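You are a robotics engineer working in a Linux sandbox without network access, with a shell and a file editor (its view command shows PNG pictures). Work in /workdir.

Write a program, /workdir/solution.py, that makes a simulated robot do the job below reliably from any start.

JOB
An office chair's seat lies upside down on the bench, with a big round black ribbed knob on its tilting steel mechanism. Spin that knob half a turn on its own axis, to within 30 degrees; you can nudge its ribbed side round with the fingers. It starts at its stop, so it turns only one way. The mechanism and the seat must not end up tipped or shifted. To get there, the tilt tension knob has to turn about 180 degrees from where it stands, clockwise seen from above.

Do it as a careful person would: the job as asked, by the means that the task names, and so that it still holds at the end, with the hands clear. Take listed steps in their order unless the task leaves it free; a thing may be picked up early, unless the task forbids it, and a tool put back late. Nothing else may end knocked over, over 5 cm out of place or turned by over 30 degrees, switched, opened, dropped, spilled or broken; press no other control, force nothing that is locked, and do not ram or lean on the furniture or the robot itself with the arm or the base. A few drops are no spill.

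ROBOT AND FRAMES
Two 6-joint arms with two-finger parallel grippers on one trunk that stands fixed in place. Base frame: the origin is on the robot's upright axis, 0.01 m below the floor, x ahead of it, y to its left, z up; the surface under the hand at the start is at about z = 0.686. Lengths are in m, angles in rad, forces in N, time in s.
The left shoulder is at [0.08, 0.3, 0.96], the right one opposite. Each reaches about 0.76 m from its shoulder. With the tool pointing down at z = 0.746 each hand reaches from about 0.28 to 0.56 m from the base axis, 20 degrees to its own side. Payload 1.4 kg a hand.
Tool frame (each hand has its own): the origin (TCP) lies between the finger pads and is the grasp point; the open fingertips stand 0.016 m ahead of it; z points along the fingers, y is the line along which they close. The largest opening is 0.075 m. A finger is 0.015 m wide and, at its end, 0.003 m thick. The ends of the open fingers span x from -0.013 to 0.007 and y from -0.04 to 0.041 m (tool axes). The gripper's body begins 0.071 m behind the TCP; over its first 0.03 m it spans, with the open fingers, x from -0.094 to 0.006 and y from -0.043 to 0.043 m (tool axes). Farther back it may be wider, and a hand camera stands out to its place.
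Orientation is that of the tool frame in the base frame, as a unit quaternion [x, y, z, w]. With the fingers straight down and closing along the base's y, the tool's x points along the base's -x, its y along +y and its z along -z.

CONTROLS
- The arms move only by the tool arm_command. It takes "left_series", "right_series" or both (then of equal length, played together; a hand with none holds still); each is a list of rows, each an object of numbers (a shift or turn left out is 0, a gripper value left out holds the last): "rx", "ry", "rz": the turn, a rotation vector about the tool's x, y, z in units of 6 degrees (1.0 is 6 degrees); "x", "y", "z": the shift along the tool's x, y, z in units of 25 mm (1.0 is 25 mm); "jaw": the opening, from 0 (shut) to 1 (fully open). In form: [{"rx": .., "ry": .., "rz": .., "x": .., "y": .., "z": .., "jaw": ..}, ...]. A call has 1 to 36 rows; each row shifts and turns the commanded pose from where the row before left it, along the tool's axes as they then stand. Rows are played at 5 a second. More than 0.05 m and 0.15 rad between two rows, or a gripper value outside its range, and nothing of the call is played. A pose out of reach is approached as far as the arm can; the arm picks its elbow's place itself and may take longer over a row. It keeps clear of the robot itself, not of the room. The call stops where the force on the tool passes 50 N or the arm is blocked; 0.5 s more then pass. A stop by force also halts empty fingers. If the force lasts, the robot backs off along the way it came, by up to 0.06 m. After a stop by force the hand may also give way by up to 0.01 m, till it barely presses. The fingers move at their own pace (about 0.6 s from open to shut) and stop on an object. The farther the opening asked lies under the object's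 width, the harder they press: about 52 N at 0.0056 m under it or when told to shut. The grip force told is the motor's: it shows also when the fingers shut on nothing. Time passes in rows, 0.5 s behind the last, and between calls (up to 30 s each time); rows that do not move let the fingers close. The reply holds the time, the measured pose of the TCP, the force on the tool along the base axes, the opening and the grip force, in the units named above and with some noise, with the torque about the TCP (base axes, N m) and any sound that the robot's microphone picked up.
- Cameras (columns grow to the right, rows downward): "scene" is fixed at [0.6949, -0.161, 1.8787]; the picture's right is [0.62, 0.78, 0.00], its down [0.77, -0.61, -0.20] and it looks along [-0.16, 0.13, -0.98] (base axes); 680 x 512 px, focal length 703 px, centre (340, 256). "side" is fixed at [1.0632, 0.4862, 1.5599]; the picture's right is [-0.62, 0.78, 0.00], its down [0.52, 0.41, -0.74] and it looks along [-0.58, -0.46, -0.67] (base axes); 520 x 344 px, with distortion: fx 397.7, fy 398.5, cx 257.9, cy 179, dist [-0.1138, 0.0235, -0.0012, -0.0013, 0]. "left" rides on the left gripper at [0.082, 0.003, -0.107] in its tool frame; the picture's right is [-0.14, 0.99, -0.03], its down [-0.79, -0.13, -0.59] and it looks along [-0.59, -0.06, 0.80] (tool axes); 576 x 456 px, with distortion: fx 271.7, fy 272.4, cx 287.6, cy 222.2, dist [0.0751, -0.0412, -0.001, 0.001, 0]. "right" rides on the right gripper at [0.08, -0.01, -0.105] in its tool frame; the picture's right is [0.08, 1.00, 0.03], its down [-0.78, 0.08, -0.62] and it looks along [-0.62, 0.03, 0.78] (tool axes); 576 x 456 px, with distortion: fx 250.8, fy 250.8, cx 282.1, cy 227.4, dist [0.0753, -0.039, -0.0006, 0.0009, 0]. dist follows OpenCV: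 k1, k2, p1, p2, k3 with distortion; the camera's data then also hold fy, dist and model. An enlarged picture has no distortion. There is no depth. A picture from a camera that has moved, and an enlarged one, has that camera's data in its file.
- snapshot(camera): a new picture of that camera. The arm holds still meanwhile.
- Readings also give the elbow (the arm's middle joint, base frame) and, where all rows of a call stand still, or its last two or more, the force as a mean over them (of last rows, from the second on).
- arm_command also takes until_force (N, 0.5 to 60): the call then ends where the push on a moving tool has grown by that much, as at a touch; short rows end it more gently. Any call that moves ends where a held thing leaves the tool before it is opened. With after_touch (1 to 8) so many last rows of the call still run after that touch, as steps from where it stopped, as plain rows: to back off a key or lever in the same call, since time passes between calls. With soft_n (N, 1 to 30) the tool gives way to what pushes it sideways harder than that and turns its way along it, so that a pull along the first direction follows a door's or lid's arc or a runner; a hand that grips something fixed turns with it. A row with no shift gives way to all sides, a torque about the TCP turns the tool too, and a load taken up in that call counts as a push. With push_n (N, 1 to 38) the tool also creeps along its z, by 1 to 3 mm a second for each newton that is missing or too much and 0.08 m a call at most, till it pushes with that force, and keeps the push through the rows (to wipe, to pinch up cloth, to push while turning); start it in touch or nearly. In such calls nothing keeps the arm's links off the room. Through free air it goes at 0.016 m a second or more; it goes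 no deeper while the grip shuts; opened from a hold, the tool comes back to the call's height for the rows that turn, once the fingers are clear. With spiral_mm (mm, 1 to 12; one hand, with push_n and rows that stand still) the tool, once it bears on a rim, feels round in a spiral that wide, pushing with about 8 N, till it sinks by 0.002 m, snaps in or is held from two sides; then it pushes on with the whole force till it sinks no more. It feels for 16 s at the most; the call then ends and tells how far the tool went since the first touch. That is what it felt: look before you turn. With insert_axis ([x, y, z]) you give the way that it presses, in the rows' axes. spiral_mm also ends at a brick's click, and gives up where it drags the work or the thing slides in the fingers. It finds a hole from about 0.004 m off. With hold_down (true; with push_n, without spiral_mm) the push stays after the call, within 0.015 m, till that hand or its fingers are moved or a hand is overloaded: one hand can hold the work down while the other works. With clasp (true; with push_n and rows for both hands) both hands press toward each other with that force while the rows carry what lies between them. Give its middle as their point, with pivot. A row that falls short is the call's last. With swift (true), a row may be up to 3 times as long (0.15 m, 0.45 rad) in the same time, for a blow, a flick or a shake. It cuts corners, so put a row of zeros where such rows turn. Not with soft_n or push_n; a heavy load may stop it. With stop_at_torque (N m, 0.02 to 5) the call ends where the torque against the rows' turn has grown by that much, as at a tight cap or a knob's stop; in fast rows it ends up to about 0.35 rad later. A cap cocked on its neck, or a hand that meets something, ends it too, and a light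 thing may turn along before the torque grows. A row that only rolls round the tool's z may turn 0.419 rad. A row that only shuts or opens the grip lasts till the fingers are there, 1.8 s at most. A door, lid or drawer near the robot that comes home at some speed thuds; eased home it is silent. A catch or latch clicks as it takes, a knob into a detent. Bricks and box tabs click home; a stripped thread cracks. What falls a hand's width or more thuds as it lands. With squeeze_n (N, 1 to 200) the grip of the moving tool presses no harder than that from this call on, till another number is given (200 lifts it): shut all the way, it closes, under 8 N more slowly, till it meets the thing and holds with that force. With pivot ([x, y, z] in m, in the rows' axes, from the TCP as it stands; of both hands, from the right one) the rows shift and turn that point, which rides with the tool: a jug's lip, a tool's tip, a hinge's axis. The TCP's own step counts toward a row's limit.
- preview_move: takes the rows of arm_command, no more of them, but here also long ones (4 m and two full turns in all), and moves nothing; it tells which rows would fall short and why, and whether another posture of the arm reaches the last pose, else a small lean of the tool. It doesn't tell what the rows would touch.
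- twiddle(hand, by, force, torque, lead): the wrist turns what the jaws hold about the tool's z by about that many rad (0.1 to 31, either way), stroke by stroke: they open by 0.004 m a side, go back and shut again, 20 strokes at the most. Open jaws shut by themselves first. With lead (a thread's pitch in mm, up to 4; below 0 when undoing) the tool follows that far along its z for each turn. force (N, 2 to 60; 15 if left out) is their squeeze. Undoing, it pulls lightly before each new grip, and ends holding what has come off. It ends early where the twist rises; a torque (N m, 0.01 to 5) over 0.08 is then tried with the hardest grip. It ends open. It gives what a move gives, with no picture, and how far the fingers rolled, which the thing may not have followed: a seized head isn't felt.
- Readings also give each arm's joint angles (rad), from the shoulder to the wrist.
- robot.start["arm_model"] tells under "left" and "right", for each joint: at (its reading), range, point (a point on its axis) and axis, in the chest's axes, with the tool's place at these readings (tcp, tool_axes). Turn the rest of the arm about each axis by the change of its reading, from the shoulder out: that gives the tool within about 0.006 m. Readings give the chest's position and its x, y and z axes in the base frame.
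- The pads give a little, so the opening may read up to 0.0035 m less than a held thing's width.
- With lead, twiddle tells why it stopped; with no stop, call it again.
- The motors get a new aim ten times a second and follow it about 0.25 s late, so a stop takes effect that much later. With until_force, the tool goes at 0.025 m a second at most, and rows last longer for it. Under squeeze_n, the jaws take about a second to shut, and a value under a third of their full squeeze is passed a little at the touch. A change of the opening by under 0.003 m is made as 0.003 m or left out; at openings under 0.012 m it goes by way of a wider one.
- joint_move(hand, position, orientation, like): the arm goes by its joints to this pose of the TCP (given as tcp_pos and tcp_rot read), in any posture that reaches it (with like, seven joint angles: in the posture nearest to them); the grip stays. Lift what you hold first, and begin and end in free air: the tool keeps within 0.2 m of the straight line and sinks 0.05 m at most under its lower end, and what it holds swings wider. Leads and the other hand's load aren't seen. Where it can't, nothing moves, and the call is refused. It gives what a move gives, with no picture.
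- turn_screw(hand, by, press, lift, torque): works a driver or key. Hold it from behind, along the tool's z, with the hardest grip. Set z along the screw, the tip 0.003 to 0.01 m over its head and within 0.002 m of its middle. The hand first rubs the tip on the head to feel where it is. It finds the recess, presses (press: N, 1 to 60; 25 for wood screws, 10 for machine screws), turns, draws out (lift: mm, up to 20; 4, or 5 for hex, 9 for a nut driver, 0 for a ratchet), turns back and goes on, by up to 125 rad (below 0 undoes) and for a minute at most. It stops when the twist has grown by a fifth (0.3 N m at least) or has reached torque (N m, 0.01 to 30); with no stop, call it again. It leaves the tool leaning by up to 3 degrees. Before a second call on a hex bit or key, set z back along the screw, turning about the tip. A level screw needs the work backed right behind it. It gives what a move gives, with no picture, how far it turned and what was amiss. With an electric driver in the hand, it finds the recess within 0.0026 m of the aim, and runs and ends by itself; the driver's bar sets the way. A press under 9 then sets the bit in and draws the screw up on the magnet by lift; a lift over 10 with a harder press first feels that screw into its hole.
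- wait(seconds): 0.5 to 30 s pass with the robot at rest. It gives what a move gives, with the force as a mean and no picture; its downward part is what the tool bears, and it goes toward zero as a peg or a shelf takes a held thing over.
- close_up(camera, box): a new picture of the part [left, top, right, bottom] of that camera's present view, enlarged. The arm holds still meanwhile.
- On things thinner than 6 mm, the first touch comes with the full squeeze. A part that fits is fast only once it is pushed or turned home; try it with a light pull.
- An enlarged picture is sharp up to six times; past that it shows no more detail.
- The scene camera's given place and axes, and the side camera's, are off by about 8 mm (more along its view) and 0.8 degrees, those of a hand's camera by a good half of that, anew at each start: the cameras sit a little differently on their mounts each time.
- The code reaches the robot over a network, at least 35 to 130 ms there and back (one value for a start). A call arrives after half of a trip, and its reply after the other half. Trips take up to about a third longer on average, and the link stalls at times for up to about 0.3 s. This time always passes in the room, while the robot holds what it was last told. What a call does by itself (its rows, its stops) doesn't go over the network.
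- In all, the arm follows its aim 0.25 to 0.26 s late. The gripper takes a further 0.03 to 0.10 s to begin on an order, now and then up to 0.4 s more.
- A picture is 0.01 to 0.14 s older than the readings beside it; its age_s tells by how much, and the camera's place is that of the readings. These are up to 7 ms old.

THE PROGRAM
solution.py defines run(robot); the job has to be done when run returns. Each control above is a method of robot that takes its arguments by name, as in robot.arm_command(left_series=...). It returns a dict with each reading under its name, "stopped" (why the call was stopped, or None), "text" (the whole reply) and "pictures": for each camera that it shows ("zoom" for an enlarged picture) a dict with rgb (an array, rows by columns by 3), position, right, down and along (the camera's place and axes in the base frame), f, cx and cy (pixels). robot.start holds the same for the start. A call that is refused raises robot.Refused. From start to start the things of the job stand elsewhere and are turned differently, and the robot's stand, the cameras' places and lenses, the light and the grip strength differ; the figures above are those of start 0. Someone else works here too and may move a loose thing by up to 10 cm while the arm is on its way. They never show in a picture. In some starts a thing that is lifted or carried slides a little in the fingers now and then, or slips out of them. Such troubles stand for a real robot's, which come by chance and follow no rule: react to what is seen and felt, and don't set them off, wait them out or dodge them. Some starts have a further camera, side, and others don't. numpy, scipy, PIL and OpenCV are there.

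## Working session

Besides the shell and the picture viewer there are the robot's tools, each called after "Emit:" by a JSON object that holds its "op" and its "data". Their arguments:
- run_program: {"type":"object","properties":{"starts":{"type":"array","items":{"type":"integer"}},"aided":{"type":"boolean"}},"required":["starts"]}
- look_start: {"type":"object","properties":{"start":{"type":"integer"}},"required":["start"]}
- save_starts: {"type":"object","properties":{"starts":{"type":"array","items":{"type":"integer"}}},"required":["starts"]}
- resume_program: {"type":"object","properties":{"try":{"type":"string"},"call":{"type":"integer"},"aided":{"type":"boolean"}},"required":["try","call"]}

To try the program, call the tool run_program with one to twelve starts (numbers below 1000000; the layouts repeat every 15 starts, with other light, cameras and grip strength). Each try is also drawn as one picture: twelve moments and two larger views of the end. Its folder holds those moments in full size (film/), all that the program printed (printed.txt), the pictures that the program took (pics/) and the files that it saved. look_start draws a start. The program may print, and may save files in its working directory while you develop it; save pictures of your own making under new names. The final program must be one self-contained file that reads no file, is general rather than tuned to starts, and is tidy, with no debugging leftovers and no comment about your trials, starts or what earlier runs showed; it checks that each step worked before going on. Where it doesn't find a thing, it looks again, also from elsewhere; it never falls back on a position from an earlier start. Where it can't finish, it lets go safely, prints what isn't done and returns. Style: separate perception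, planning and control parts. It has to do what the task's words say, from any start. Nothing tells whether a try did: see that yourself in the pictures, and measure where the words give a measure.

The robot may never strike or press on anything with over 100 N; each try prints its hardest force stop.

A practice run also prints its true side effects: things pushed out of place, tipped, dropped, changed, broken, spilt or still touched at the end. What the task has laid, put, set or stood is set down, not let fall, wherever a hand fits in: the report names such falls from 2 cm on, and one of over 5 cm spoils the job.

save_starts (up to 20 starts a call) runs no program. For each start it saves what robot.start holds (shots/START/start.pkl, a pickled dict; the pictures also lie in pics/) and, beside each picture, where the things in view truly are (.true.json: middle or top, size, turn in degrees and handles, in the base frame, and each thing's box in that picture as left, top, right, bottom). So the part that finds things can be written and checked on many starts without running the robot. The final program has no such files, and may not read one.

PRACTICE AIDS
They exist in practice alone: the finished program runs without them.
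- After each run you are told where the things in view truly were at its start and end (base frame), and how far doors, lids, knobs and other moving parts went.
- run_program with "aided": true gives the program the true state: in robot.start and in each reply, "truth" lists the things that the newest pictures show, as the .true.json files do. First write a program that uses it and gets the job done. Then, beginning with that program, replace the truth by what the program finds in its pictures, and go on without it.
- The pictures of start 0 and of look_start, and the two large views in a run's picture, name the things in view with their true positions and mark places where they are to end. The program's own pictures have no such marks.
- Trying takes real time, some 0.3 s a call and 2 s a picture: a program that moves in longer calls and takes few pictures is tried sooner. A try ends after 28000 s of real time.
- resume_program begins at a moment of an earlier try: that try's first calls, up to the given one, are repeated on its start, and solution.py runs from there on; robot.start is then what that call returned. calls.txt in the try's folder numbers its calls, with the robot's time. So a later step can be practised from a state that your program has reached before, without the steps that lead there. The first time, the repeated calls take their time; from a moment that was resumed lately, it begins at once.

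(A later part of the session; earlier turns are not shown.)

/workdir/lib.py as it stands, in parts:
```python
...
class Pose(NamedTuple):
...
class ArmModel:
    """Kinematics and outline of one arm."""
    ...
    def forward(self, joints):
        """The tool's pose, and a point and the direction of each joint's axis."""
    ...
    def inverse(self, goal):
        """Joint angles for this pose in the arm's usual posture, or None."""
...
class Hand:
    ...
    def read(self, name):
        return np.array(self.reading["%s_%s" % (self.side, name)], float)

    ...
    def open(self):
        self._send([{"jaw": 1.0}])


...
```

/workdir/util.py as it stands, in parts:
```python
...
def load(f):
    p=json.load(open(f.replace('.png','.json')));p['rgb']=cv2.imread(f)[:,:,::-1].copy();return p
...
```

```bash
cd /workdir; for s in 0 11 13; do head -7 runs/011_start$s/log.txt | cut -c1-150; done; echo; cut -c1-170 runs/011_start9/log.txt | sed -n 5,62p
```

```text
    find_from_above 0.47 [594.0 -44.1 839.7] yaw 151.3 s 1.009 [-0.0 -0.0] 
    swing left room 0.0 az 202.1 pitch 20
    swing right room 18.0 az 270.3 pitch 24
t13 rows 24     lag [ 3.4  1.2 -1.3] [ 0.0  0.0  0.0] F [-5.3 -0.9 -1.6] Tz 0.06 open 74.9 0.0   KNOB 0.0 d[ 0.0  0.0  0.0] LIFT d[ 0.0  0.0  0.0]
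    camoff 0.63 [ 0.2  3.3 -4.3]
    find_from_lookout 0.44 [581.9 -45.1 848.7] yaw 152.5 s 0.975 [-1.0 -1.6] 
    swing right room 20.8 az 273.5 pitch 24
    find_from_above 0.53 [534.8 -99.3 896.8] yaw 145.2 s 0.859 [-0.0  0.0] 
    swing left room 0.0 az 113.2 pitch 20
    swing right room 21.4 az 281.4 pitch 28
t13 rows 27     lag [ 3.4 -0.0  0.5] [ 0.3 -0.2 -0.0] F [-6.0  2.1 -3.4] Tz -0.02 open 75.1 0.1   KNOB 0.0 d[ 0.0  0.0  0.0] LIFT d[ 0.0  0.0  0.0]
    camoff 0.67 [ 1.7 -0.6 -7.6]
    find_from_lookout 0.42 [534.9 -81.3 807.5] yaw 142.0 s 0.937 [ 1.8  1.1] 
    swing right room 26.0 az 279.7 pitch 28
    find_from_above 0.44 [603.4 -67.9 873.7] yaw 147.6 s 0.890 [ 0.0  0.0] 
    swing left room 0.0 az 116.1 pitch 20
    swing right room 11.1 az 268.2 pitch 24
t13 rows 23     lag [ 3.1 -0.2 -1.1] [ 0.7 -0.3  0.2] F [-5.1  1.8 -2.4] Tz -0.05 open 75.1 0.1   KNOB 0.0 d[ 0.0  0.0  0.0] LIFT d[ 0.0  0.0  0.0]
    camoff 0.71 [-0.3 -1.9 -1.4]
    find_from_lookout 0.46 [616.0 -79.1 812.1] yaw 148.1 s 0.916 [-0.1  1.4] 
    swing right room 12.8 az 266.7 pitch 24

    camoff 0.72 [ 3.7  3.8  1.6]
    find_from_lookout 0.35 [ 661.9    7.2  903.6] yaw 149.7 s 1.103 [-2.9  2.4] 
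    swing right room 15.1 az 247.0 pitch 20
t19 rows 12     lag [-1.7  2.5 -9.4] [ 0.1  0.9  0.3] F [ 0.0 -1.0  2.2] Tz -0.03 open 75.0 0.1   KNOB 0.0 d[ 0.0  0.0  0.0] LIFT d[ 0.0  0.0  0.0]
    find_close 0.54 [ 669.2    7.7  906.1] yaw 147.7 s 1.105 [-1.7  0.8] TCP back/side/up [ 104.2    3.1   39.6]
t22 rows 7     lag [ 2.6  1.1 -4.6] [ 0.0 -0.1 -0.2] F [ 0.2 -0.7  1.0] Tz 0.05 open 75.0 0.1   KNOB 0.0 d[ 0.0  0.0  0.0] LIFT d[ 0.0  0.0  0.0]
t22 rows 1     lag [ 2.2  1.4 -4.7] [ 0.1 -0.2 -0.3] F [-4.2 -2.0  0.5] Tz 0.05 open 75.0 0.0   KNOB 0.0 d[ 0.0  0.0  0.0] LIFT d[ 0.0  0.0  0.0]
    camoff 0.73 [ 3.6  4.0  1.6]
    find_close 0.50 [ 671.2    7.8  906.5] yaw 147.2 s 1.105 [-1.2  0.5] TCP back/side/up [ 60.9   1.5   5.3]
    ribs 1.8 clarity 0.67 (before: 0.0)
t24 rows 4     lag [ 1.6  1.6 -6.5] [-0.2  0.6 -0.4] F [-14.8  -3.5   0.3] Tz 0.06 open 75.0 0.1   KNOB 0.0 d[ 0.0  0.0  0.0] LIFT d[ 0.0  0.0  0.0]
t25 rows 1     lag [ 0.5  1.9 -7.1] [-0.1  1.0 -0.2] F [-6.7 -2.2  0.0] Tz 0.03 open 75.0 0.1   KNOB 0.0 d[ 0.0  0.0  0.0] LIFT d[ 0.0  0.0  0.0]
    find_close 0.55 [ 672.0    7.5  906.0] yaw 147.4 s 1.105 [-3.0  1.3] TCP back/side/up [33.0 -0.5  0.1]
t27 rows 4     lag [ 2.0  0.1 -8.2] [-0.9  0.5 -0.7] F [-9.1 -4.6  0.5] Tz 0.07 open 75.0 0.0   KNOB 0.4 d[ 0.0  0.0  0.0] LIFT d[ 0.0  0.0  0.0]
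t28 rows 1     lag [ 3.0 -1.8 -9.4] [-1.0 -0.2 -0.6] F [-1.7 -0.5  1.2] Tz 0.04 open 75.0 0.0   KNOB 0.4 d[ 0.0  0.0  0.0] LIFT d[ 0.0  0.0  0.0]
t28 rows 1     lag [ 2.6 -2.8 -5.3] [-0.9 -0.3 -0.9] F [ 3.5  1.5  1.2] Tz 0.02 open 75.0 0.1   KNOB 0.4 d[ 0.0  0.0  0.0] LIFT d[ 0.0  0.0  0.0]
t29 rows 1     lag [ 4.1 -0.4 12.7] [-0.1 -1.5 -0.6] F [14.5  5.1 -1.8] Tz -0.02 open 75.0 0.0   KNOB 0.4 d[ 0.0  0.0  0.0] LIFT d[ 0.0  0.0  0.0]
    find_close 0.54 [ 667.5    7.4  911.4] yaw 147.9 s 1.105 [-3.3  0.4] TCP back/side/up [  2.7  -3.3 -23.5]
t30 rows 1     lag [ 1.8  1.6  9.0] [-0.2 -1.2 -0.1] F [ 9.6  2.1 -0.5] Tz 0.03 open 75.0 0.1   KNOB 0.4 d[ 0.0  0.0  0.0] LIFT d[ 0.0  0.0  0.0]
t32 rows 2     lag [  1.3   2.8  13.3] [ 0.4 -1.3  0.3] F [-8.8 -3.4 -1.6] Tz -0.09 open 75.0 0.0   KNOB 0.4 d[ 0.0  0.0  0.0] LIFT d[ 0.0  0.0  0.0]
t32 rows 1     lag [-1.0  1.5  0.2] [ 0.2 -0.1  0.3] F [-8.5 -2.1 -0.6] Tz -0.07 open 75.0 0.1   KNOB 0.4 d[ 0.0  0.0  0.0] LIFT d[ 0.0  0.0  0.0]
t33 rows 2     lag [-0.8  2.1  4.1] [ 0.2 -0.1  0.2] F [ 2.5  1.6  0.1] Tz -0.06 open 75.0 0.0   KNOB 0.4 d[ 0.0  0.0  0.0] LIFT d[ 0.0  0.0  0.0]
    find_close 0.48 [ 669.6    9.0  910.0] yaw 147.7 s 1.105 [-2.1  0.4] TCP back/side/up [ 5.8  1.2 -2.6]
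t35 rows 1     lag [ 0.4  0.9  1.7] [ 0.0  0.0  0.1] F [-11.4  -4.3  -1.0] Tz -0.03 open 75.0 0.0   KNOB 0.4 d[ 0.0  0.0  0.0] LIFT d[ 0.0  0.0  0.0]
t35 rows 1     lag [ 1.8 -0.1  0.9] [-0.1  0.2  0.0] F [-6.1 -3.0 -1.3] Tz 0.01 open 75.0 0.1   KNOB 0.4 d[ 0.0  0.0  0.0] LIFT d[ 0.0  0.0  0.0]
    find_close 0.48 [ 670.2    9.1  910.2] yaw 147.5 s 1.105 [-1.9  0.3] TCP back/side/up [ 3.0  2.1  0.6]
    ribs 1.6 clarity 0.38 (before: 0.0)
t38 rows 1 jaw lag [ 0.4 -0.1 -2.8] [-0.0  0.4  0.1] F [ 3.5  0.9 -0.2] Tz -0.07 open 64.8 17.1   KNOB 0.1 d[-1.0  0.0  0.0] LIFT d[ 0.0  0.0  0.0]
t40 rows 9     lag [-2.6  1.6  1.3] [-0.4  0.4 -0.4] F [14.8  3.9 -0.3] Tz 0.19 open 64.8 18.1   KNOB 16.7 d[-1.0  0.0  0.0] LIFT d[ 0.0  0.0  0.0]
t43 rows 1 jaw lag [-3.8  3.3  2.2] [-0.4  0.4 -0.1] F [-1.4  0.3 -0.1] Tz -0.01 open 74.5 0.2   KNOB 16.8 d[-1.0  0.0  0.0] LIFT d[ 0.0  0.0  0.0]
t45 rows 9     lag [ 1.8 -2.0 -5.9] [-0.1  0.4  0.4] F [-12.7  -3.1  -1.4] Tz -0.09 open 74.5 0.1   KNOB 16.8 d[-1.0  0.0  0.0] LIFT d[ 0.0  0.0  0.0]
    find_close 0.47 [ 671.5    6.4  910.0] yaw 147.3 s 1.105 [-2.5  0.5] TCP back/side/up [-0.7  4.7  8.0]
t46 rows 1     lag [ 1.0 -2.2 -7.5] [-0.4  0.7  0.2] F [-7.4 -1.0  1.0] Tz -0.09 open 74.5 0.0   KNOB 16.8 d[-1.0  0.0  0.0] LIFT d[ 0.0  0.0  0.0]
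t48 rows 2     lag [ 0.4 -3.6 -4.3] [-0.0  0.5 -0.1] F [11.0  4.4 -0.4] Tz -0.01 open 74.5 0.0   KNOB 16.8 d[-1.0  0.0  0.0] LIFT d[ 0.0  0.0  0.0]
t48 rows 1     lag [ 0.9 -2.0  7.2] [ 0.5 -0.6 -0.2] F [ 7.4  1.7 -1.1] Tz -0.04 open 74.5 0.0   KNOB 16.8 d[-1.0  0.0  0.0] LIFT d[ 0.0  0.0  0.0]
t50 rows 2     lag [ 2.0 -0.7 11.9] [ 0.5 -0.8 -0.1] F [14.1  4.3 -0.6] Tz 0.03 open 74.5 0.1   KNOB 16.8 d[-1.0  0.0  0.0] LIFT d[ 0.0  0.0  0.0]
    find_close 0.53 [ 670.4    7.2  910.4] yaw 147.5 s 1.105 [-3.1  1.0] TCP back/side/up [ 4.7 -0.9 -5.2]
t51 rows 1     lag [ 3.0 -0.4 11.4] [ 0.1 -0.8 -0.2] F [ 3.1  0.3 -2.4] Tz 0.0 open 74.5 0.0   KNOB 16.8 d[-1.0  0.0  0.0] LIFT d[ 0.0  0.0  0.0]
t51 rows 1     lag [  1.2  -1.9 -12.1] [-0.7  0.9 -0.5] F [-4.2 -1.7  0.4] Tz 0.04 open 74.5 0.1   KNOB 16.8 d[-1.0  0.0  0.0] LIFT d[ 0.0  0.0  0.0]
t53 rows 3     lag [ 1.8 -0.4 -1.2] [-0.4  0.1 -0.2] F [ 4.3  0.3  0.8] Tz 0.05 open 74.5 0.0   KNOB 16.8 d[-1.0  0.0  0.0] LIFT d[ 0.0  0.0  0.0]
t54 rows 2     lag [ 0.8 -0.7 -9.2] [-0.5  0.4 -0.2] F [ 4.7  2.6  1.3] Tz -0.01 open 74.7 0.2   KNOB 16.8 d[-1.0  0.0  0.0] LIFT d[ 0.0  0.0  0.0]
    find_close 0.47 [ 665.9    9.2  912.7] yaw 147.9 s 1.105 [-2.9  0.8] TCP back/side/up [ 2.6 -5.7  5.6]
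t55 rows 1     lag [  1.8   2.1  13.9] [ 0.5 -1.7 -0.1] F [12.2  4.1 -1.4] Tz 0.07 open 74.5 0.0   KNOB 16.8 d[-1.0  0.0  0.0] LIFT d[ 0.0  0.0  0.0]
t56 rows 2     lag [  0.3   2.2  10.0] [ 0.3 -0.9 -0.1] F [ 3.9 -0.8 -0.9] Tz 0.05 open 74.5 0.1   KNOB 16.8 d[-1.0  0.0  0.0] LIFT d[ 0.0  0.0  0.0]
t56 rows 1     lag [ 1.7  1.3  9.3] [ 0.4 -0.9 -0.1] F [ 7.2  1.0 -1.0] Tz -0.01 open 74.7 0.1   KNOB 16.8 d[-1.0  0.0  0.0] LIFT d[ 0.0  0.0  0.0]
    ribs -14.9 clarity 0.50 (before: 0.3)
t59 rows 1 jaw lag [-2.6  3.4  9.3] [ 0.8 -0.0  1.0] F [ 7.6  2.5 -0.1] Tz 0.01 open 63.8 17.1   KNOB 16.9 d[-1.0  0.0  0.0] LIFT d[-1.0  1.0  0.0]
t61 rows 9     lag [-3.9  4.5 12.9] [ 0.5 -0.3  1.0] F [ 16.3   5.7   0.5] Tz 0.21 open 63.8 17.4   KNOB 34.6 d[-2.0  0.0  0.0] LIFT d[-1.0  0.0  0.0]
t62 rows 1 jaw lag [-1.6  3.9 15.6] [ 0.6 -1.1  0.7] F [ 6.3  1.9 -2.8] Tz -0.06 open 74.7 0.1   KNOB 34.6 d[-2.0  0.0  0.0] LIFT d[-1.0  0.0  0.0]
t64 rows 9     lag [-1.0  0.7 -6.7] [ 0.2  1.0  1.0] F [-17.7  -5.4  -0.9] Tz -0.1 open 74.7 0.2   KNOB 34.6 d[-2.0  0.0  0.0] LIFT d[-1.0  0.0  0.0]
    find_close 0.48 [ 670.3    6.5  909.1] yaw 147.3 s 1.105 [-2.7  0.5] TCP back/side/up [  1.5   4.2  20.4]
t66 rows 1     lag [ 1.7 -3.1 -7.3] [ 0.1  0.4  0.4] F [-8.5 -2.2 -0.6] Tz -0.07 open 74.7 0.1   KNOB 34.6 d[-2.0  0.0  0.0] LIFT d[-1.0  0.0  0.0]
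t67 rows 3     lag [ 1.0 -3.7 -9.3] [ 0.0  0.6  0.3] F [-10.2  -2.8   1.4] Tz -0.07 open 74.7 0.0   KNOB 34.6 d[-2.0  0.0  0.0] LIFT d[-1.0  0.0  0.0]
t68 rows 1     lag [ 1.4 -3.6 -2.7] [ 0.1  0.0  0.1] F [10.2  4.0 -0.6] Tz -0.04 open 74.7 0.0   KNOB 34.6 d[-2.0  0.0  0.0] LIFT d[-1.0  0.0  0.0]
t69 rows 1     lag [ 1.4 -3.3  4.9] [ 0.1 -0.5 -0.1] F [ 5.9  2.2 -0.5] Tz -0.04 open 74.7 0.0   KNOB 34.6 d[-2.0  0.0  0.0] LIFT d[-1.0  0.0  0.0]
    find_close 0.52 [ 668.3    5.1  910.6] yaw 146.9 s 1.105 [-2.8  1.0] TCP back/side/up [ 0.8 -1.3 -9.0]
t70 rows 1     lag [ 1.7 -3.0 10.2] [ 0.2 -0.8 -0.1] F [ 8.0  1.8 -0.4] Tz -0.02 open 74.7 0.1   KNOB 34.6 d[-2.0  0.0  0.0] LIFT d[-1.0  0.0  0.0]
t71 rows 2     lag [ 2.6 -2.2 12.7] [ 0.5 -1.5 -0.3] F [-0.4 -0.1 -2.2] Tz -0.03 open 74.7 0.1   KNOB 34.6 d[-2.0  0.0  0.0] LIFT d[-1.0  0.0  0.0]
```

```bash
cd /workdir && cat > t9.py <<'EOF'
from lib import *
import pickle,sys
np.set_printoptions(precision=1,suppress=True,linewidth=200,formatter={'float':lambda x:'%5.0f'%x})
def series(run):
    calls,start=pickle.load(open(f'runs/{run}/calls.pkl','rb'))
    arms=[c for c in calls if c['kind']=='arm']
    side='left' if np.linalg.norm(arms[0]['pose'][0]-arms[0]['rep']['left_tcp_pos'])<1e-6 else 'right'
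    m=ArmModel(start,side);m.low=m.low-.1;m.high=m.high+.1;out=[]
    for c in arms:
        qa=m.inverse(Pose(*c['aim']));qm=m.inverse(Pose(*c['pose']));qr=np.array(c['rep'][side+'_joint angles'])[m.used]
        out.append((c['rep']['clock'],qa,qm,qr,c['rep'][side+'_opening'],c))
    return m,out
if __name__=='__main__':
    m,S=series(sys.argv[1]);print(m.low*1e3,m.high*1e3)
    for p,c in list(zip(S,S[1:]))[int(sys.argv[2]):int(sys.argv[3])]:
        print('%5.1f'%(c[0]-p[0]),'dcmd',(c[1]-p[1])*1e3,'dq',(c[2]-p[2])*1e3,'lag',(c[1]-c[2])*1e3,'%2.0f'%(c[4]*1e3))
    print(S[10][3]*1e3,(S[10][3]-S[10][2])*1e3); print(S[10][5]['rep']['text'])
EOF
python3 t9.py 011_start9 0 42
```

```text
[-2683 -1636   -65 -1636   -65 -2159] [ 3119  2159  3154  1636  3207  2159]
  4.7 dcmd [   15   120   253  -646  -360    74] dq [   16   125   221  -638  -350    73] lag [    4    14     9   -11    -4     6] 75
  2.5 dcmd [   54   139  -112  -110    35    68] dq [   57   137   -95  -109    27    70] lag [    1    16    -9   -12     4     4] 75
  0.8 dcmd [    1    17   -12    -9     4     3] dq [    1    20   -20    -0     2    -1] lag [    2    13    -1   -21     6     7] 75
  2.1 dcmd [   36   101  -156    18    26    39] dq [   35    93  -137    -8    23    39] lag [    3    21   -20     6     9     6] 75
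  0.8 dcmd [    2     3    -6    14     5     4] dq [    2     1    -3     7    10     3] lag [    3    23   -24    13     4     7] 75
  1.7 dcmd [   44   222  -458   255    51     3] dq [   44   202  -414   228    35    14] lag [    3    44   -68    39    19    -3] 75
  0.8 dcmd [    0    -2     3     6    11    -9] dq [    3    16   -41    37    12     0] lag [    0    25   -24     9    18   -12] 75
  0.8 dcmd [   -3   -20    49   -33    -1   -10] dq [   -2     9     3   -11    -4   -14] lag [   -1    -4    21   -13    21    -7] 75
  0.8 dcmd [   -1   -22    31   -14     2     4] dq [   -2   -18    78   -38     9     0] lag [    1    -8   -25    11    14    -3] 75
  1.1 dcmd [    4   -70   120   -56     9    -9] dq [    1   -70   108   -51    13    -7] lag [    4    -8   -13     6    10    -6] 75
  1.2 dcmd [    4    -8   -27    15   -11     2] dq [    5   -10   -13     9     1    -1] lag [    3    -6   -28    12    -1    -2] 75
  0.8 dcmd [   -1     4   -18     9   -12     3] dq [    1     2   -55    29    -9     0] lag [    2    -4     9    -8    -4     1] 75
  1.0 dcmd [   -1    -2    44   -25    -3     3] dq [   -2    -3    62   -39    -4     2] lag [    3    -2    -8     6    -3     2] 75
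  1.2 dcmd [   -2    12    -3   -30   -12    21] dq [   -0    -0    15   -41   -14    23] lag [    1    10   -26    16    -1     0] 75
  0.8 dcmd [   -1    12   -32    22     3    -0] dq [    1    -3    -4     5     3     2] lag [   -1    24   -54    34    -1    -1] 75
  2.7 dcmd [    0     0     0     0     0     0] dq [   -0    10   -32    21     1    -2] lag [   -1    15   -21    13    -2     1] 65
  2.4 dcmd [   60  -216   457  -372   325   205] dq [   52  -192   432  -374   308   204] lag [    7    -9     4    14    15     2] 65
  2.3 dcmd [    0     0     0     0     0     0] dq [   -3     3    -2    -0     2     1] lag [   10   -12     6    15    13     0] 74
  2.4 dcmd [  -60   217  -457   367  -327  -202] dq [  -45   173  -405   355  -304  -193] lag [   -5    32   -46    27   -10    -8] 74
  1.0 dcmd [   -3    21   -51    46     2   -14] dq [   -5    23   -57    43    -3   -14] lag [   -4    30   -41    29    -5    -8] 74
  1.3 dcmd [   -5    22   -19    15    -4    -9] dq [   -3    48   -63    43    -4   -17] lag [   -6     4     4     1    -5    -1] 74
  0.8 dcmd [   -2   -28    49   -30    -1     8] dq [   -4    -0    24    -8    -2     2] lag [   -4   -24    29   -21    -4     5] 74
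  1.2 dcmd [    2   -26    21   -20     2     6] dq [    1   -43    71   -51     1     8] lag [   -3    -7   -22    11    -3     3] 74
  1.1 dcmd [    3    11   -34    38     7    -6] dq [    2    -2    -6    19     0    -3] lag [   -1     6   -49    30     3     0] 74
  0.8 dcmd [    3    37   -92    57     7    -5] dq [    3    14  -118    70     1    -2] lag [   -1    29   -24    17    10    -2] 74
  1.2 dcmd [    0    19    33   -17     6    -2] dq [   -1    22    61   -33     9    -2] lag [    0    26   -52    32     7    -3] 74
  1.0 dcmd [    1    -5   -23    13    -3    -1] dq [    1     4   -70    46    -2    -1] lag [    0    17    -5    -0     6    -3] 75
  1.1 dcmd [    5   -57   108   -58     3     6] dq [    2   -12    84   -35     4     1] lag [    3   -28    18   -23     5     3] 74
  1.0 dcmd [    3   -45    54   -48    -1     6] dq [    3   -56    67   -64     0     5] lag [    4   -17     5    -8     4     4] 74
  0.8 dcmd [    0     5    -2    10    -2     1] dq [    3    -3    10     7     0    -0] lag [    1    -9    -7    -5     2     5] 75
  2.1 dcmd [    0     0     0     0     0     0] dq [   -1    -4    12   -22    21     2] lag [    2    -5   -19    16   -19     4] 64
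  2.6 dcmd [   61  -205   431  -354   327   202] dq [   58  -186   413  -353   320   204] lag [    5   -23    -0    15   -13     1] 64
  0.8 dcmd [    0     0     0     0     0     0] dq [    1     2    -1    13    -5     1] lag [    4   -25     1     2    -8    -0] 75
  2.5 dcmd [  -61   205  -431   354  -327  -202] dq [  -54   150  -392   331  -313  -198] lag [   -3    30   -38    26   -22    -4] 75
  1.0 dcmd [   -7    28   -38     6    -7    -4] dq [   -2    33   -52    23   -13    -2] lag [   -8    25   -24     9   -15    -5] 75
  1.3 dcmd [  -11    47   -38    22   -18   -10] dq [  -11    53   -56    31   -21   -10] lag [   -8    19    -6    -0   -12    -5] 75
  1.0 dcmd [   -0    -8    22   -11     3     1] dq [   -1     6    15    -8    -2     0] lag [   -7     5     1    -3    -8    -4] 75
  0.8 dcmd [    1   -15     9    -4     4     1] dq [   -1     3    -3    -0    -1    -1] lag [   -6   -13    12    -6    -3    -3] 75
  1.0 dcmd [   -1   -13    15     6    -2     0] dq [   -2    -8    24    -2    -2    -0] lag [   -5   -18     3     1    -3    -3] 75
  1.1 dcmd [    2   -22     2     4     5     2] dq [    0    -9   -22    30     1    -3] lag [   -4   -31    27   -24     2     2] 75
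  0.8 dcmd [    2   -11    20   -23     5     4] dq [    0   -32    57   -54     1     8] lag [   -2   -10   -10     7     6    -2] 75
  0.8 dcmd [    1    16   -28    26     4    -4] dq [    0     2    -2     3     3     2] lag [   -1     5   -37    30     7    -8] 75
[  312  1211   623   330   822  -438] [    0     1    -2     1     1     1]
clock: 30.4
left_tcp_pos: [0.3969, 0.3032, 0.8847]
left_tcp_rot: [-0.001, 1.0, 0.003, 0.001]
left_contact_force: [-0.1, -0.2, -0.2]
left_torque: [0.01, -0.01, 0.02]
left_opening: 0.075
left_grip_force: 0.1
left_joint angles: [-0.005, 0.466, 0.0, 1.63, 1.044, 1.576, -0.005]
left_elbow: [0.198, 0.3011, 1.1961]
right_tcp_pos: [0.6671, 0.0002, 0.8972]
right_tcp_rot: [-0.461, 0.702, 0.295, 0.456]
right_contact_force: [9.6, 2.1, -0.5]
right_torque: [0.03, 0.09, 0.03]
right_opening: 0.075
right_grip_force: 0.1
right_joint angles: [0.312, 1.211, 0.0, 0.623, 0.33, 0.822, -0.438]
right_elbow: [0.3141, -0.2181, 1.0529]
right joints allow a turn about the tool's z of: [0.349, -1.571]
chest position: [0.0001, 0.0001, 0.96]
chest axes: [[1.0, 0.0, 0.0], [0.0, 1.0, 0.0], [0.0, 0.0, 1.0]]
```

```bash
cd /workdir && head -12 runs/011_start9/calls.txt | cut -c1-120; cat > solution.py <<'EOF'
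import numpy as np
from scipy.spatial.transform import Rotation
np.set_printoptions(precision=1,suppress=True,linewidth=200,formatter={'float':lambda x:'%6.1f'%x})
def run(robot):
    r=robot.wait(seconds=0.5);p0=np.array(r['right_tcp_pos']);R=Rotation.from_quat(r['right_tcp_rot']).as_matrix()
    q0=np.array(r['right_joint angles']);out=[];tot=np.zeros(3)
    def show(tag,r): out.append('%s t%.1f cmd%s pos%s q%s F%s'%(tag,r['clock'],tot*1e3,(np.array(r['right_tcp_pos'])-p0)*1e3,np.delete(np.array(r['right_joint angles'])-q0,2)*1e3,np.array(r['right_contact_force'])))
    def step(d,n=1):
        tot[:]+=d;o=np.array(d)@R/.025/n
        show('step',robot.arm_command(right_series=[dict(x=o[0],y=o[1],z=o[2])]*n))
    for i in range(2): show('wait',robot.wait(seconds=1))
    for d in ([0,0,.012],[0,0,-.012]):
        step(d)
        for i in range(3): show('wait',robot.wait(seconds=.6))
        for i in range(3): show('zero',robot.arm_command(right_series=[dict(x=0.)]))
    for d in ([0,0,.012],[0,0,.005],[0,0,-.005],[0,0,-.012],[.01,0,0],[-.01,0,0]):
        step(d)
        for i in range(3): show('zero',robot.arm_command(right_series=[dict(x=0.)]))
        show('zer8',robot.arm_command(right_series=[dict(x=0.)]*8))
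    open('log.txt','w').write('\n'.join(out))
EOF
```

```text
1 14.3 s arm_command
2 14.4 s snapshot
3 19.0 s arm_command
4 19.1 s close_up
5 21.5 s arm_command
6 22.3 s arm_command
7 22.4 s snapshot
8 22.7 s close_up
9 24.4 s arm_command
10 25.2 s arm_command
11 25.3 s close_up
12 26.9 s arm_command
```

Emit:
{"op": "resume_program", "data": {"try": "011_start9", "call": 4}}

```text
start 9: the program ran to its end; ended at 70 s after 47 calls; force stops 0; side effects: none; picture: runs/012_start9/film.png
truly, at the start (base frame, m): tilt tension knob middle [0.668, 0.009, 0.914], turned to 0.0 degrees (shut 0.0, open 720.0); chair seat middle [0.615, 0.043, 0.79], turned 58.0 degrees; left-hand loop armrest middle [0.527, -0.504, 0.806], turned -116.0 degrees; machine screw middle [0.505, -0.469, 0.749], turned -150.0 degrees; machine screw middle [0.496, -0.494, 0.749], turned 98.0 degrees; machine screw middle [0.473, -0.531, 0.749], turned 68.0 degrees; right-hand loop armrest middle [0.487, -0.539, 0.791], turned -119.0 degrees; machine screw middle [0.52, -0.53, 0.749], turned -12.0 degrees; seat height lever middle [0.71, 0.245, 0.873], turned to -0.0 degrees (shut 0.0, open 9.0); machine screw middle [0.585, -0.046, 0.829], turned -146.0 degrees; gas lift middle [0.588, 0.059, 0.968], turned 42.0 degrees; chair tilt mechanism middle [0.61, 0.046, 0.845], turned 58.0 degrees; tilt housing middle [0.628, 0.034, 0.857], turned to -0.0 degrees (shut 0.0, open 10.0); long cross-head screwdriver middle [0.783, 0.073, 0.837], turned 134.0 degrees; gas lift outer tube middle [0.588, 0.059, 1.161], slid to -0.0 (shut 0.0, open 0.107); machine screw middle [0.742, 0.027, 0.835], turned 58.0 degrees
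truly, at the end (base frame, m): tilt tension knob middle [0.668, 0.009, 0.914], turned to 0.0 degrees (shut 0.0, open 720.0); chair seat middle [0.615, 0.043, 0.79], turned 58.0 degrees; machine screw middle [0.585, -0.046, 0.829], turned -146.0 degrees; tilt housing middle [0.628, 0.034, 0.857], turned to -0.0 degrees (shut 0.0, open 10.0); gas lift middle [0.588, 0.059, 0.968], turned 42.0 degrees; chair tilt mechanism middle [0.61, 0.046, 0.845], turned 58.0 degrees; machine screw middle [0.742, 0.027, 0.835], turned 58.0 degrees; long cross-head screwdriver middle [0.783, 0.073, 0.837], turned 134.0 degrees; gas lift outer tube middle [0.588, 0.059, 1.161], slid to -0.0 (shut 0.0, open 0.107); seat height lever middle [0.71, 0.245, 0.873], turned to -0.0 degrees (shut 0.0, open 9.0); mobile phone middle [0.896, -0.3, 0.749], turned 93.0 degrees; short cross-head screwdriver middle [1.036, -0.099, 0.759], turned -142.0 degrees; left-hand loop armrest middle [0.527, -0.504, 0.806], turned -116.0 degrees; machine screw middle [0.505, -0.469, 0.749], turned -150.0 degrees
truly, parts that move: tilt tension knob turns from 0 (shut) to 720 (open) degrees: 0 at the start, 0 to 0 on the way, 0 at the end; seat height lever turns from 0 (shut) to 9 (open) degrees: -0 at the start, -0 to -0 on the way, -0 at the end; tilt housing turns from 0 (shut) to 10 (open) degrees: -0 at the start, -0 to -0 on the way, -0 at the end; gas lift outer tube slides from 0 (shut) to 107 (open) mm: -0 at the start, -0 to -0 on the way, -0 at the end
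```

```bash
cd /workdir && cat runs/012_start9/log.txt | sed 's/  */ /g'
```

```text
wait t21.9 cmd[ 0.0 0.0 0.0] pos[ 0.0 0.0 0.0] q[ 0.0 0.0 0.0 0.0 0.0 0.0] F[ -0.1 0.0 1.1]
wait t23.5 cmd[ 0.0 0.0 0.0] pos[ 0.0 0.0 0.0] q[ 0.0 0.0 0.0 0.0 0.0 0.0] F[ -0.4 -0.1 1.6]
step t24.3 cmd[ 0.0 0.0 12.0] pos[ -1.9 -0.1 0.8] q[ 0.0 0.0 -14.0 29.0 0.0 0.0] F[ 0.6 -0.3 -1.0]
wait t25.5 cmd[ 0.0 0.0 12.0] pos[ -1.9 -0.3 0.6] q[ 0.0 0.0 -14.0 29.0 -2.0 0.0] F[ -4.3 -1.2 -0.8]
wait t26.7 cmd[ 0.0 0.0 12.0] pos[ -1.9 -0.3 0.6] q[ 0.0 0.0 -14.0 29.0 -2.0 0.0] F[ -4.5 -0.3 -1.3]
wait t27.9 cmd[ 0.0 0.0 12.0] pos[ -1.8 -0.3 0.6] q[ 0.0 0.0 -14.0 29.0 -2.0 0.0] F[ -4.9 -1.0 -1.1]
zero t28.8 cmd[ 0.0 0.0 12.0] pos[ -1.8 -0.3 0.6] q[ 0.0 0.0 -14.0 29.0 -2.0 0.0] F[ -5.5 -0.4 -1.3]
zero t29.6 cmd[ 0.0 0.0 12.0] pos[ -1.8 -0.3 0.6] q[ 0.0 0.0 -14.0 29.0 -2.0 0.0] F[ -4.3 -0.4 -1.6]
zero t30.4 cmd[ 0.0 0.0 12.0] pos[ -1.8 -0.3 0.6] q[ 0.0 0.0 -14.0 29.0 -2.0 0.0] F[ -4.6 -0.4 -1.4]
step t31.2 cmd[ 0.0 0.0 0.0] pos[ 0.7 0.2 0.6] q[ 0.0 0.0 0.0 -4.0 -2.0 0.0] F[ 1.4 -1.2 2.1]
wait t32.4 cmd[ 0.0 0.0 0.0] pos[ 0.6 0.2 0.7] q[ 0.0 0.0 0.0 -4.0 -2.0 0.0] F[ 1.6 0.5 1.6]
wait t33.6 cmd[ 0.0 0.0 0.0] pos[ 0.6 0.2 0.7] q[ 0.0 0.0 0.0 -4.0 -2.0 0.0] F[ 1.3 0.4 2.0]
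wait t34.9 cmd[ 0.0 0.0 0.0] pos[ 0.6 0.2 0.7] q[ 0.0 0.0 0.0 -4.0 -2.0 0.0] F[ 2.1 -0.5 1.5]
zero t35.7 cmd[ 0.0 0.0 0.0] pos[ 0.6 0.2 0.7] q[ 0.0 0.0 0.0 -4.0 -2.0 0.0] F[ 1.7 -1.2 1.8]
zero t36.5 cmd[ 0.0 0.0 0.0] pos[ 0.6 0.2 0.7] q[ 0.0 0.0 0.0 -4.0 -2.0 0.0] F[ 0.9 -0.5 1.3]
zero t37.3 cmd[ 0.0 0.0 0.0] pos[ 0.6 0.2 0.7] q[ 0.0 0.0 0.0 -4.0 -2.0 0.0] F[ 1.4 -1.0 1.6]
step t38.1 cmd[ 0.0 0.0 12.0] pos[ -2.3 -0.5 -0.1] q[ -2.0 0.0 -12.0 31.0 -2.0 0.0] F[ -8.5 -1.1 -1.9]
zero t39.0 cmd[ 0.0 0.0 12.0] pos[ -2.3 -0.4 0.0] q[ -2.0 0.0 -12.0 31.0 -2.0 0.0] F[ -5.8 -1.2 -0.3]
zero t39.8 cmd[ 0.0 0.0 12.0] pos[ -2.3 -0.4 0.0] q[ -2.0 0.0 -12.0 31.0 -2.0 0.0] F[ -5.6 -1.0 -1.0]
zero t40.6 cmd[ 0.0 0.0 12.0] pos[ -2.3 -0.4 0.0] q[ -2.0 0.0 -12.0 31.0 -2.0 0.0] F[ -5.9 0.4 -1.6]
zer8 t42.9 cmd[ 0.0 0.0 12.0] pos[ -2.3 -0.4 0.0] q[ -2.0 0.0 -12.0 31.0 -2.0 0.0] F[ -5.2 -1.3 -0.8]
step t43.7 cmd[ 0.0 0.0 17.0] pos[ -0.7 -0.1 5.7] q[ 0.0 2.0 -33.0 45.0 -2.0 0.0] F[ -6.0 -0.7 -0.9]
zero t44.5 cmd[ 0.0 0.0 17.0] pos[ -0.7 -0.1 5.8] q[ -2.0 2.0 -33.0 45.0 -2.0 0.0] F[ -4.4 -1.0 -1.5]
zero t45.3 cmd[ 0.0 0.0 17.0] pos[ -0.7 -0.1 5.8] q[ -2.0 2.0 -33.0 45.0 -2.0 0.0] F[ -4.7 -1.1 -1.2]
zero t46.2 cmd[ 0.0 0.0 17.0] pos[ -0.7 -0.1 5.8] q[ -2.0 2.0 -33.0 45.0 -2.0 0.0] F[ -3.8 -0.6 -1.1]
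zer8 t48.4 cmd[ 0.0 0.0 17.0] pos[ -0.7 -0.1 5.8] q[ -2.0 2.0 -33.0 45.0 -2.0 0.0] F[ -4.6 -0.7 -1.8]
step t49.2 cmd[ 0.0 0.0 12.0] pos[ -0.2 0.1 6.2] q[ 0.0 0.0 -31.0 40.0 -2.0 0.0] F[ 2.3 0.8 1.0]
zero t50.1 cmd[ 0.0 0.0 12.0] pos[ -0.3 0.1 6.2] q[ 0.0 0.0 -31.0 40.0 -2.0 0.0] F[ 0.9 -1.1 0.2]
zero t50.9 cmd[ 0.0 0.0 12.0] pos[ -0.3 0.1 6.2] q[ 0.0 0.0 -31.0 40.0 -2.0 0.0] F[ 1.1 0.4 0.4]
zero t51.7 cmd[ 0.0 0.0 12.0] pos[ -0.3 0.1 6.2] q[ 0.0 0.0 -31.0 40.0 -2.0 0.0] F[ 1.2 -0.6 1.5]
zer8 t53.9 cmd[ 0.0 0.0 12.0] pos[ -0.3 0.1 6.2] q[ 0.0 0.0 -31.0 40.0 -2.0 0.0] F[ 2.1 -0.5 0.5]
step t54.7 cmd[ 0.0 0.0 0.0] pos[ -0.3 0.5 -0.3] q[ 0.0 0.0 2.0 -2.0 -2.0 2.0] F[ 4.0 0.0 2.6]
zero t55.6 cmd[ 0.0 0.0 0.0] pos[ -0.3 0.4 -0.4] q[ 0.0 0.0 0.0 -2.0 -2.0 2.0] F[ 1.7 -0.6 1.3]
zero t56.4 cmd[ 0.0 0.0 0.0] pos[ -0.3 0.4 -0.4] q[ 0.0 0.0 0.0 -2.0 -2.0 2.0] F[ 1.7 -0.3 1.3]
zero t57.2 cmd[ 0.0 0.0 0.0] pos[ -0.3 0.4 -0.4] q[ 0.0 0.0 0.0 -2.0 -2.0 2.0] F[ 1.5 0.4 2.6]
zer8 t59.4 cmd[ 0.0 0.0 0.0] pos[ -0.3 0.4 -0.4] q[ 0.0 0.0 0.0 -2.0 -2.0 2.0] F[ 1.9 -0.1 1.0]
step t60.2 cmd[ 10.0 0.0 0.0] pos[ 6.8 1.1 -7.2] q[ -2.0 47.0 -63.0 26.0 -2.0 2.0] F[ -7.0 -1.1 -0.5]
zero t61.1 cmd[ 10.0 0.0 0.0] pos[ 6.8 1.1 -7.1] q[ -2.0 47.0 -63.0 26.0 -2.0 2.0] F[ -7.2 -0.9 -0.6]
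zero t61.9 cmd[ 10.0 0.0 0.0] pos[ 6.8 1.1 -7.1] q[ -2.0 47.0 -63.0 26.0 -2.0 2.0] F[ -6.1 -0.4 -0.7]
zero t62.7 cmd[ 10.0 0.0 0.0] pos[ 6.8 1.1 -7.1] q[ -2.0 47.0 -63.0 26.0 -2.0 2.0] F[ -6.2 -0.5 -0.6]
zer8 t64.9 cmd[ 10.0 0.0 0.0] pos[ 6.8 1.1 -7.1] q[ -2.0 47.0 -63.0 26.0 -2.0 2.0] F[ -6.2 -0.8 -0.6]
step t65.7 cmd[ 0.0 0.0 0.0] pos[ -1.2 0.5 -19.3] q[ 0.0 31.0 4.0 -4.0 -2.0 2.0] F[ 9.7 0.9 0.0]
zero t66.6 cmd[ 0.0 0.0 0.0] pos[ -1.3 0.5 -18.8] q[ 0.0 30.0 4.0 -4.0 -2.0 2.0] F[ 7.5 0.4 0.6]
zero t67.4 cmd[ 0.0 0.0 0.0] pos[ -1.3 0.5 -18.8] q[ 0.0 30.0 4.0 -4.0 -2.0 2.0] F[ 6.6 0.8 -0.1]
zero t68.2 cmd[ 0.0 0.0 0.0] pos[ -1.3 0.5 -18.8] q[ 0.0 30.0 4.0 -4.0 -2.0 2.0] F[ 7.3 1.5 -0.4]
zer8 t70.4 cmd[ 0.0 0.0 0.0] pos[ -1.3 0.5 -18.8] q[ 0.0 30.0 4.0 -4.0 -2.0 2.0] F[ 6.9 0.1 -0.2]
```

```bash
cd /workdir && cat > t10.py <<'EOF'
from t9 import *
import glob
for run in ['010_start3']+['011_start%d'%i for i in (1,2,4,5,6,7,8,9,14)]:
    m,S=series(run);D=[];Lg=[];T=[]
    for p,c in zip(S,S[1:]):
        if c[4]<.072 or p[4]<.072 or c[1] is None or p[1] is None: continue
        pose,pts,ax=m.forward(c[2]);J=np.vstack([np.cross(ax,pose.pos-pts).T,ax.T]);r=c[5]['rep']
        D.append(c[2]-p[2]);Lg.append(c[1]-c[2]);T.append(-J.T@np.r_[r[m.side+'_contact_force'],r[m.side+'_torque']])
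    D,Lg,T=map(np.array,(D,Lg,T));s=''
    for j in range(6):
        u=Lg[D[:,j]>.015,j]*1e3;d=Lg[D[:,j]<-.015,j]*1e3
        f=lambda a:'%3.0f±%2.0f'%(np.median(a),a.std()) if len(a) else '   -  '
        s+=' |%s %s'%(f(u),f(d))
    print(run[4:].ljust(8),s,' K',np.array([np.polyfit(Lg[:,j],T[:,j],1)[0] for j in range(6)]))
EOF
python3 t10.py; python3 t9.py 011_start1 0 26 | head -27
```

```text
start3    |  5± 1  -3± 1 | 13± 5  -5±15 |  6± 4  -6±11 |  4± 9  -8± 4 |  8± 1  -8± 3 |  7± 2  -6± 2  K [   81     7    36   -24    14     5]
start1    |  5± 2  -1± 1 | 15± 3 -14± 7 |  8± 3  -9± 8 |  1± 9 -11± 6 |  8± 3  -5± 3 |  6± 6  -2± 4  K [  340    -0    87   -38   -29    21]
start2    |  4± 1  -4± 2 | 17± 3  -3±11 |  7± 4 -11± 7 |  5± 7  -3± 8 |  3± 2  -8± 4 |  6± 2  -4± 3  K [   47    10    79   -43    20    18]
start4    |  4± 1  -4± 1 | 11± 5  -8±14 | 16± 6  -3±12 | -1±11 -12± 7 |  8± 4  -9± 2 |  7± 3  -4± 4  K [  110   -33    63   -49   -23    21]
start5    |  5± 2  -3± 1 | 19± 5 -11± 2 | -2± 8 -12±15 | 11±12  -9±10 |  5± 4  -9± 4 |  6± 5  -4± 4  K [   55    13    26    -7    -6    12]
start6    |  2± 1  -3± 1 | 15± 3 -18± 3 |  5± 4 -14± 8 | 15±10 -11± 1 |  4± 3  -9± 3 |  4± 3  -2± 4  K [  136     6    60   -18   -13     7]
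start7    |  2± 1  -3± 1 |  8± 1 -18± 2 |  8± 4  -3± 5 |  3± 5 -10± 5 |  5± 3  -9± 0 |  7± 3  -6± 0  K [    8   -10   120   -12    12     2]
start8    |  5± 1  -4± 1 | 17± 4  -3±18 | -3± 5 -18± 9 | 12± 7   2± 1 |  6± 2  -5± 3 |  1± 5  -4± 3  K [   13     0     5    48     2    -3]
start9    |  3± 1  -5± 1 | 25± 9  -8±10 | -8±19 -24±22 | 13±16   5±13 |  7± 6 -12± 4 |  5± 2  -7± 3  K [  113    -4    32   -39   -26    25]
start14   |  2± 1  -4± 1 | 16± 7 -15± 1 |  1±11 -11±14 |  3±13  -4±11 |  4± 4 -12± 3 |  4± 4  -3± 6  K [  368   -17    42   -28   -21    18]
[-2683 -1636   -65 -1636   -65 -2159] [ 3119  2159  3154  1636  3207  2159]
  4.4 dcmd [  -83   547  -199  -220  -540  -462] dq [  -81   545  -200  -208  -533  -466] lag [   -3    16    -9   -12   -11    -0] 75
  1.8 dcmd [   47    -2   144  -258    18   100] dq [   43     5   126  -259     3    95] lag [    2     8     8   -11     4     6] 75
  0.8 dcmd [    2     9     7   -10     4     6] dq [    0     3     3    -4     2    -0] lag [    3    14    12   -17     6    12] 75
  0.8 dcmd [    1     6     4    -6     2     6] dq [    2     5    12   -21     2    19] lag [    3    14     5    -1     6    -2] 75
  2.0 dcmd [   62    -8    53  -126    39   105] dq [   59     1    49  -109    33    91] lag [    5     5     9   -18    12    12] 75
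  0.9 dcmd [    2   -12     1    -4     7     0] dq [    4    -2     7   -20    11     7] lag [    3    -5     3    -1     7     5] 75
  0.8 dcmd [   -2   -10    -6    16    -5    -7] dq [   -1    -3     4    11     0     2] lag [    2   -12    -7     4     2    -4] 75
  0.8 dcmd [   -1    -7   -11     6    -5    -8] dq [   -2    -1   -20    19    -3   -11] lag [    2   -18     3    -9    -0    -1] 75
  1.6 dcmd [   58    11   -23   -69    44    80] dq [   55    -0   -19   -64    35    75] lag [    4    -7    -1   -14     8     4] 75
  0.8 dcmd [    3     4     9   -21     5     9] dq [    5    -1    -1   -19    11     5] lag [    2    -2     9   -16     2     8] 75
  0.8 dcmd [   -2     5    10    -2    -6     4] dq [   -2     2     3     4    -1    -5] lag [    2     0    15   -22    -3    17] 75
  0.8 dcmd [   -0     3     6    -6    -5     9] dq [    0    -3    22   -22    -1    19] lag [    1     7    -0    -7    -7     7] 75
  2.0 dcmd [    0     0     0     0     0     0] dq [   -0     5    -2    -9     2     1] lag [    1     2     2     2    -9     5] 56
  2.5 dcmd [   37  -149   416  -593   239   412] dq [   30  -149   417  -578   178   368] lag [    8     2     1   -12    53    49] 56
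  1.0 dcmd [    0     0     0     0     0     0] dq [    3     2     1   -11    43    45] lag [    4     0    -0    -2    10     4] 75
  2.4 dcmd [  -37   165  -443   604  -246  -402] dq [  -31   149  -432   595  -229  -393] lag [   -1    15   -11     8    -7    -4] 75
  1.0 dcmd [   -1    10   -34    51    12   -21] dq [   -2     7   -28    49     3   -21] lag [   -1    19   -17    10     2    -5] 75
  0.8 dcmd [   -2    19   -35    33     5   -22] dq [   -1    24   -45    40     1   -21] lag [   -2    14    -7     3     7    -5] 75
  2.0 dcmd [    0     0     0     0     0     0] dq [   -0     7    -6    -5     8    -6] lag [   -2     7    -1     8    -2     1] 57
  2.4 dcmd [   33  -179   467  -618   236   400] dq [   31  -175   462  -597   169   369] lag [    0     3     4   -13    66    33] 57
  1.0 dcmd [    0     0     0     0     0     0] dq [    0    -0     5    -8    59    24] lag [   -0     3    -2    -5     7     8] 75
  2.4 dcmd [  -36   189  -490   638  -235  -408] dq [  -35   178  -480   622  -224  -393] lag [   -0    14   -12    11    -4    -7] 75
  2.0 dcmd [    0     0     0     0     0     0] dq [    0     6   -10    14    -4    -5] lag [   -1     9    -2    -3     0    -2] 56
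  2.4 dcmd [   37  -188   480  -617   240   401] dq [   33  -184   476  -600   163   366] lag [    3     5     2   -21    77    33] 56
  1.0 dcmd [    0     0     0     0     0     0] dq [   -1    -0     2   -12    54    21] lag [    4     5     0    -9    23    12] 75
  2.4 dcmd [  -36   195  -501   642  -233  -407] dq [  -29   180  -478   617  -197  -389] lag [   -2    20   -22    17   -13    -7] 75
```

```bash
cd /workdir && cat > summ2.py <<'EOF'
from lib import *
import pickle,sys,glob,re
np.set_printoptions(precision=1,suppress=True,linewidth=200)
for d in sorted(sum([glob.glob(a) for a in sys.argv[1:]],[]),key=lambda d:int(d.split('start')[1])):
    try: calls,start=pickle.load(open(d+'/calls.pkl','rb'))
    except Exception: print(d,'-');continue
    log=open(d+'/log.txt').read()
    arms=[c for c in calls if c['kind']=='arm'];fits=[c for c in calls if c['kind']=='fit']
    if not fits: print(d,'no fits');continue
    side='left' if np.linalg.norm(arms[0]['pose'][0]-arms[0]['rep']['left_tcp_pos'])<1e-6 else 'right'
    t={x['name']:x for x in start.get('truth',[])};s=t['gas lift']['size'][2]/.174 if t else np.nan
    held=[c['rep'] for p,c in zip(arms,arms[1:]) if c['rep'][side+'_opening']<.072 and p['rep'][side+'_opening']<.072]
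    if not held: print(d,'no strokes');continue
    op=np.array([r[side+'_opening'] for r in held])*1e3;tz=np.array([r[side+'_torque'][2] for r in held]);F=np.array([np.linalg.norm(r[side+'_contact_force']) for r in held])
    gf=np.mean([r[side+'_grip_force'] for r in held])
    E=np.array([[float(x) for x in m.split()] for m in re.findall(r'back/side/up \[(.*?)\]',log)]);E=E[E[:,0]<18]
    cl=[float(x) for x in re.findall(r'clarity (\S+)',log)]
    print(d[5:].ljust(13),'n%d calls%d'%(len(held),len(arms)),'open/s %.1f±%.1f'%(op.mean()/s,op.std()/s),'grip %.0f Tz %.2f/%.2f F %.0f'%(gf,tz.mean(),tz.max(),F.max()),'s %.3f>%.3f'%(fits[0]['work'][2]/s,fits[-1]['work'][2]/s),
          'err',E.mean(0),np.abs(E-[3,0,0]).max(0),'look',re.findall(r'lookout (\S+)',log),'close %.2f ribs %.2f'%(min(f['score'] for f in fits),min(cl)))
EOF
python3 summ2.py runs/010* runs/011*
```

```text
runs/011_start0 no fits
011_start1    n14 calls74 open/s 58.4±0.6 grip 20 Tz 0.11/0.15 F 4 s 1.006>1.006 err [ 3.3 -0.7 -0.5] [3.4 3.5 3.2] look ['0.41'] close 0.46 ribs 0.65
011_start2    n12 calls74 open/s 58.3±0.4 grip 18 Tz 0.17/0.24 F 13 s 0.994>0.994 err [ 3.   0.9 -0.2] [ 4.6  5.3 20.8] look ['0.43'] close 0.47 ribs 0.41
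010_start3    n12 calls64 open/s 58.4±0.5 grip 20 Tz 0.12/0.23 F 11 s 1.025>1.025 err [ 2.6  0.2 -0.7] [5.4 3.4 1.6] look ['0.37'] close 0.45 ribs 0.60
011_start4    n12 calls62 open/s 58.2±0.5 grip 21 Tz 0.18/0.27 F 11 s 0.987>0.987 err [ 2.9 -0.2  0.5] [4.6 5.4 1.8] look ['0.39'] close 0.44 ribs 0.52
011_start5    n12 calls71 open/s 58.2±0.5 grip 20 Tz 0.13/0.25 F 12 s 1.004>1.004 err [ 3.7  0.3 -0.3] [ 9.1  5.1 19.9] look ['0.45'] close 0.46 ribs 0.63
011_start6    n12 calls63 open/s 58.3±0.4 grip 20 Tz 0.15/0.28 F 9 s 1.006>1.006 err [2.9 0.3 0.3] [3.6 2.1 1. ] look ['0.41'] close 0.44 ribs 0.55
011_start7    n12 calls60 open/s 58.2±0.4 grip 21 Tz 0.19/0.31 F 10 s 1.002>1.002 err [ 2.2  0.7 -0.9] [ 2.3  2.4 11.8] look ['0.38'] close 0.51 ribs 0.51
011_start8    n12 calls61 open/s 58.5±0.4 grip 21 Tz 0.17/0.28 F 12 s 1.015>1.015 err [ 2.4  0.1 -0.7] [6.2 4.7 1.9] look ['0.40'] close 0.45 ribs 0.49
011_start9    n11 calls94 open/s 58.3±0.5 grip 18 Tz 0.16/0.25 F 19 s 1.001>1.001 err [2.9 0.  1.5] [ 4.   5.7 23.5] look ['0.35'] close 0.44 ribs 0.32
runs/011_start11 no fits
runs/011_start13 no fits
011_start14   n12 calls68 open/s 58.3±0.4 grip 22 Tz 0.14/0.29 F 11 s 1.000>1.000 err [ 2.8  0.5 -1. ] [ 3.7  1.9 13.9] look ['0.36'] close 0.45 ribs 0.58
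```

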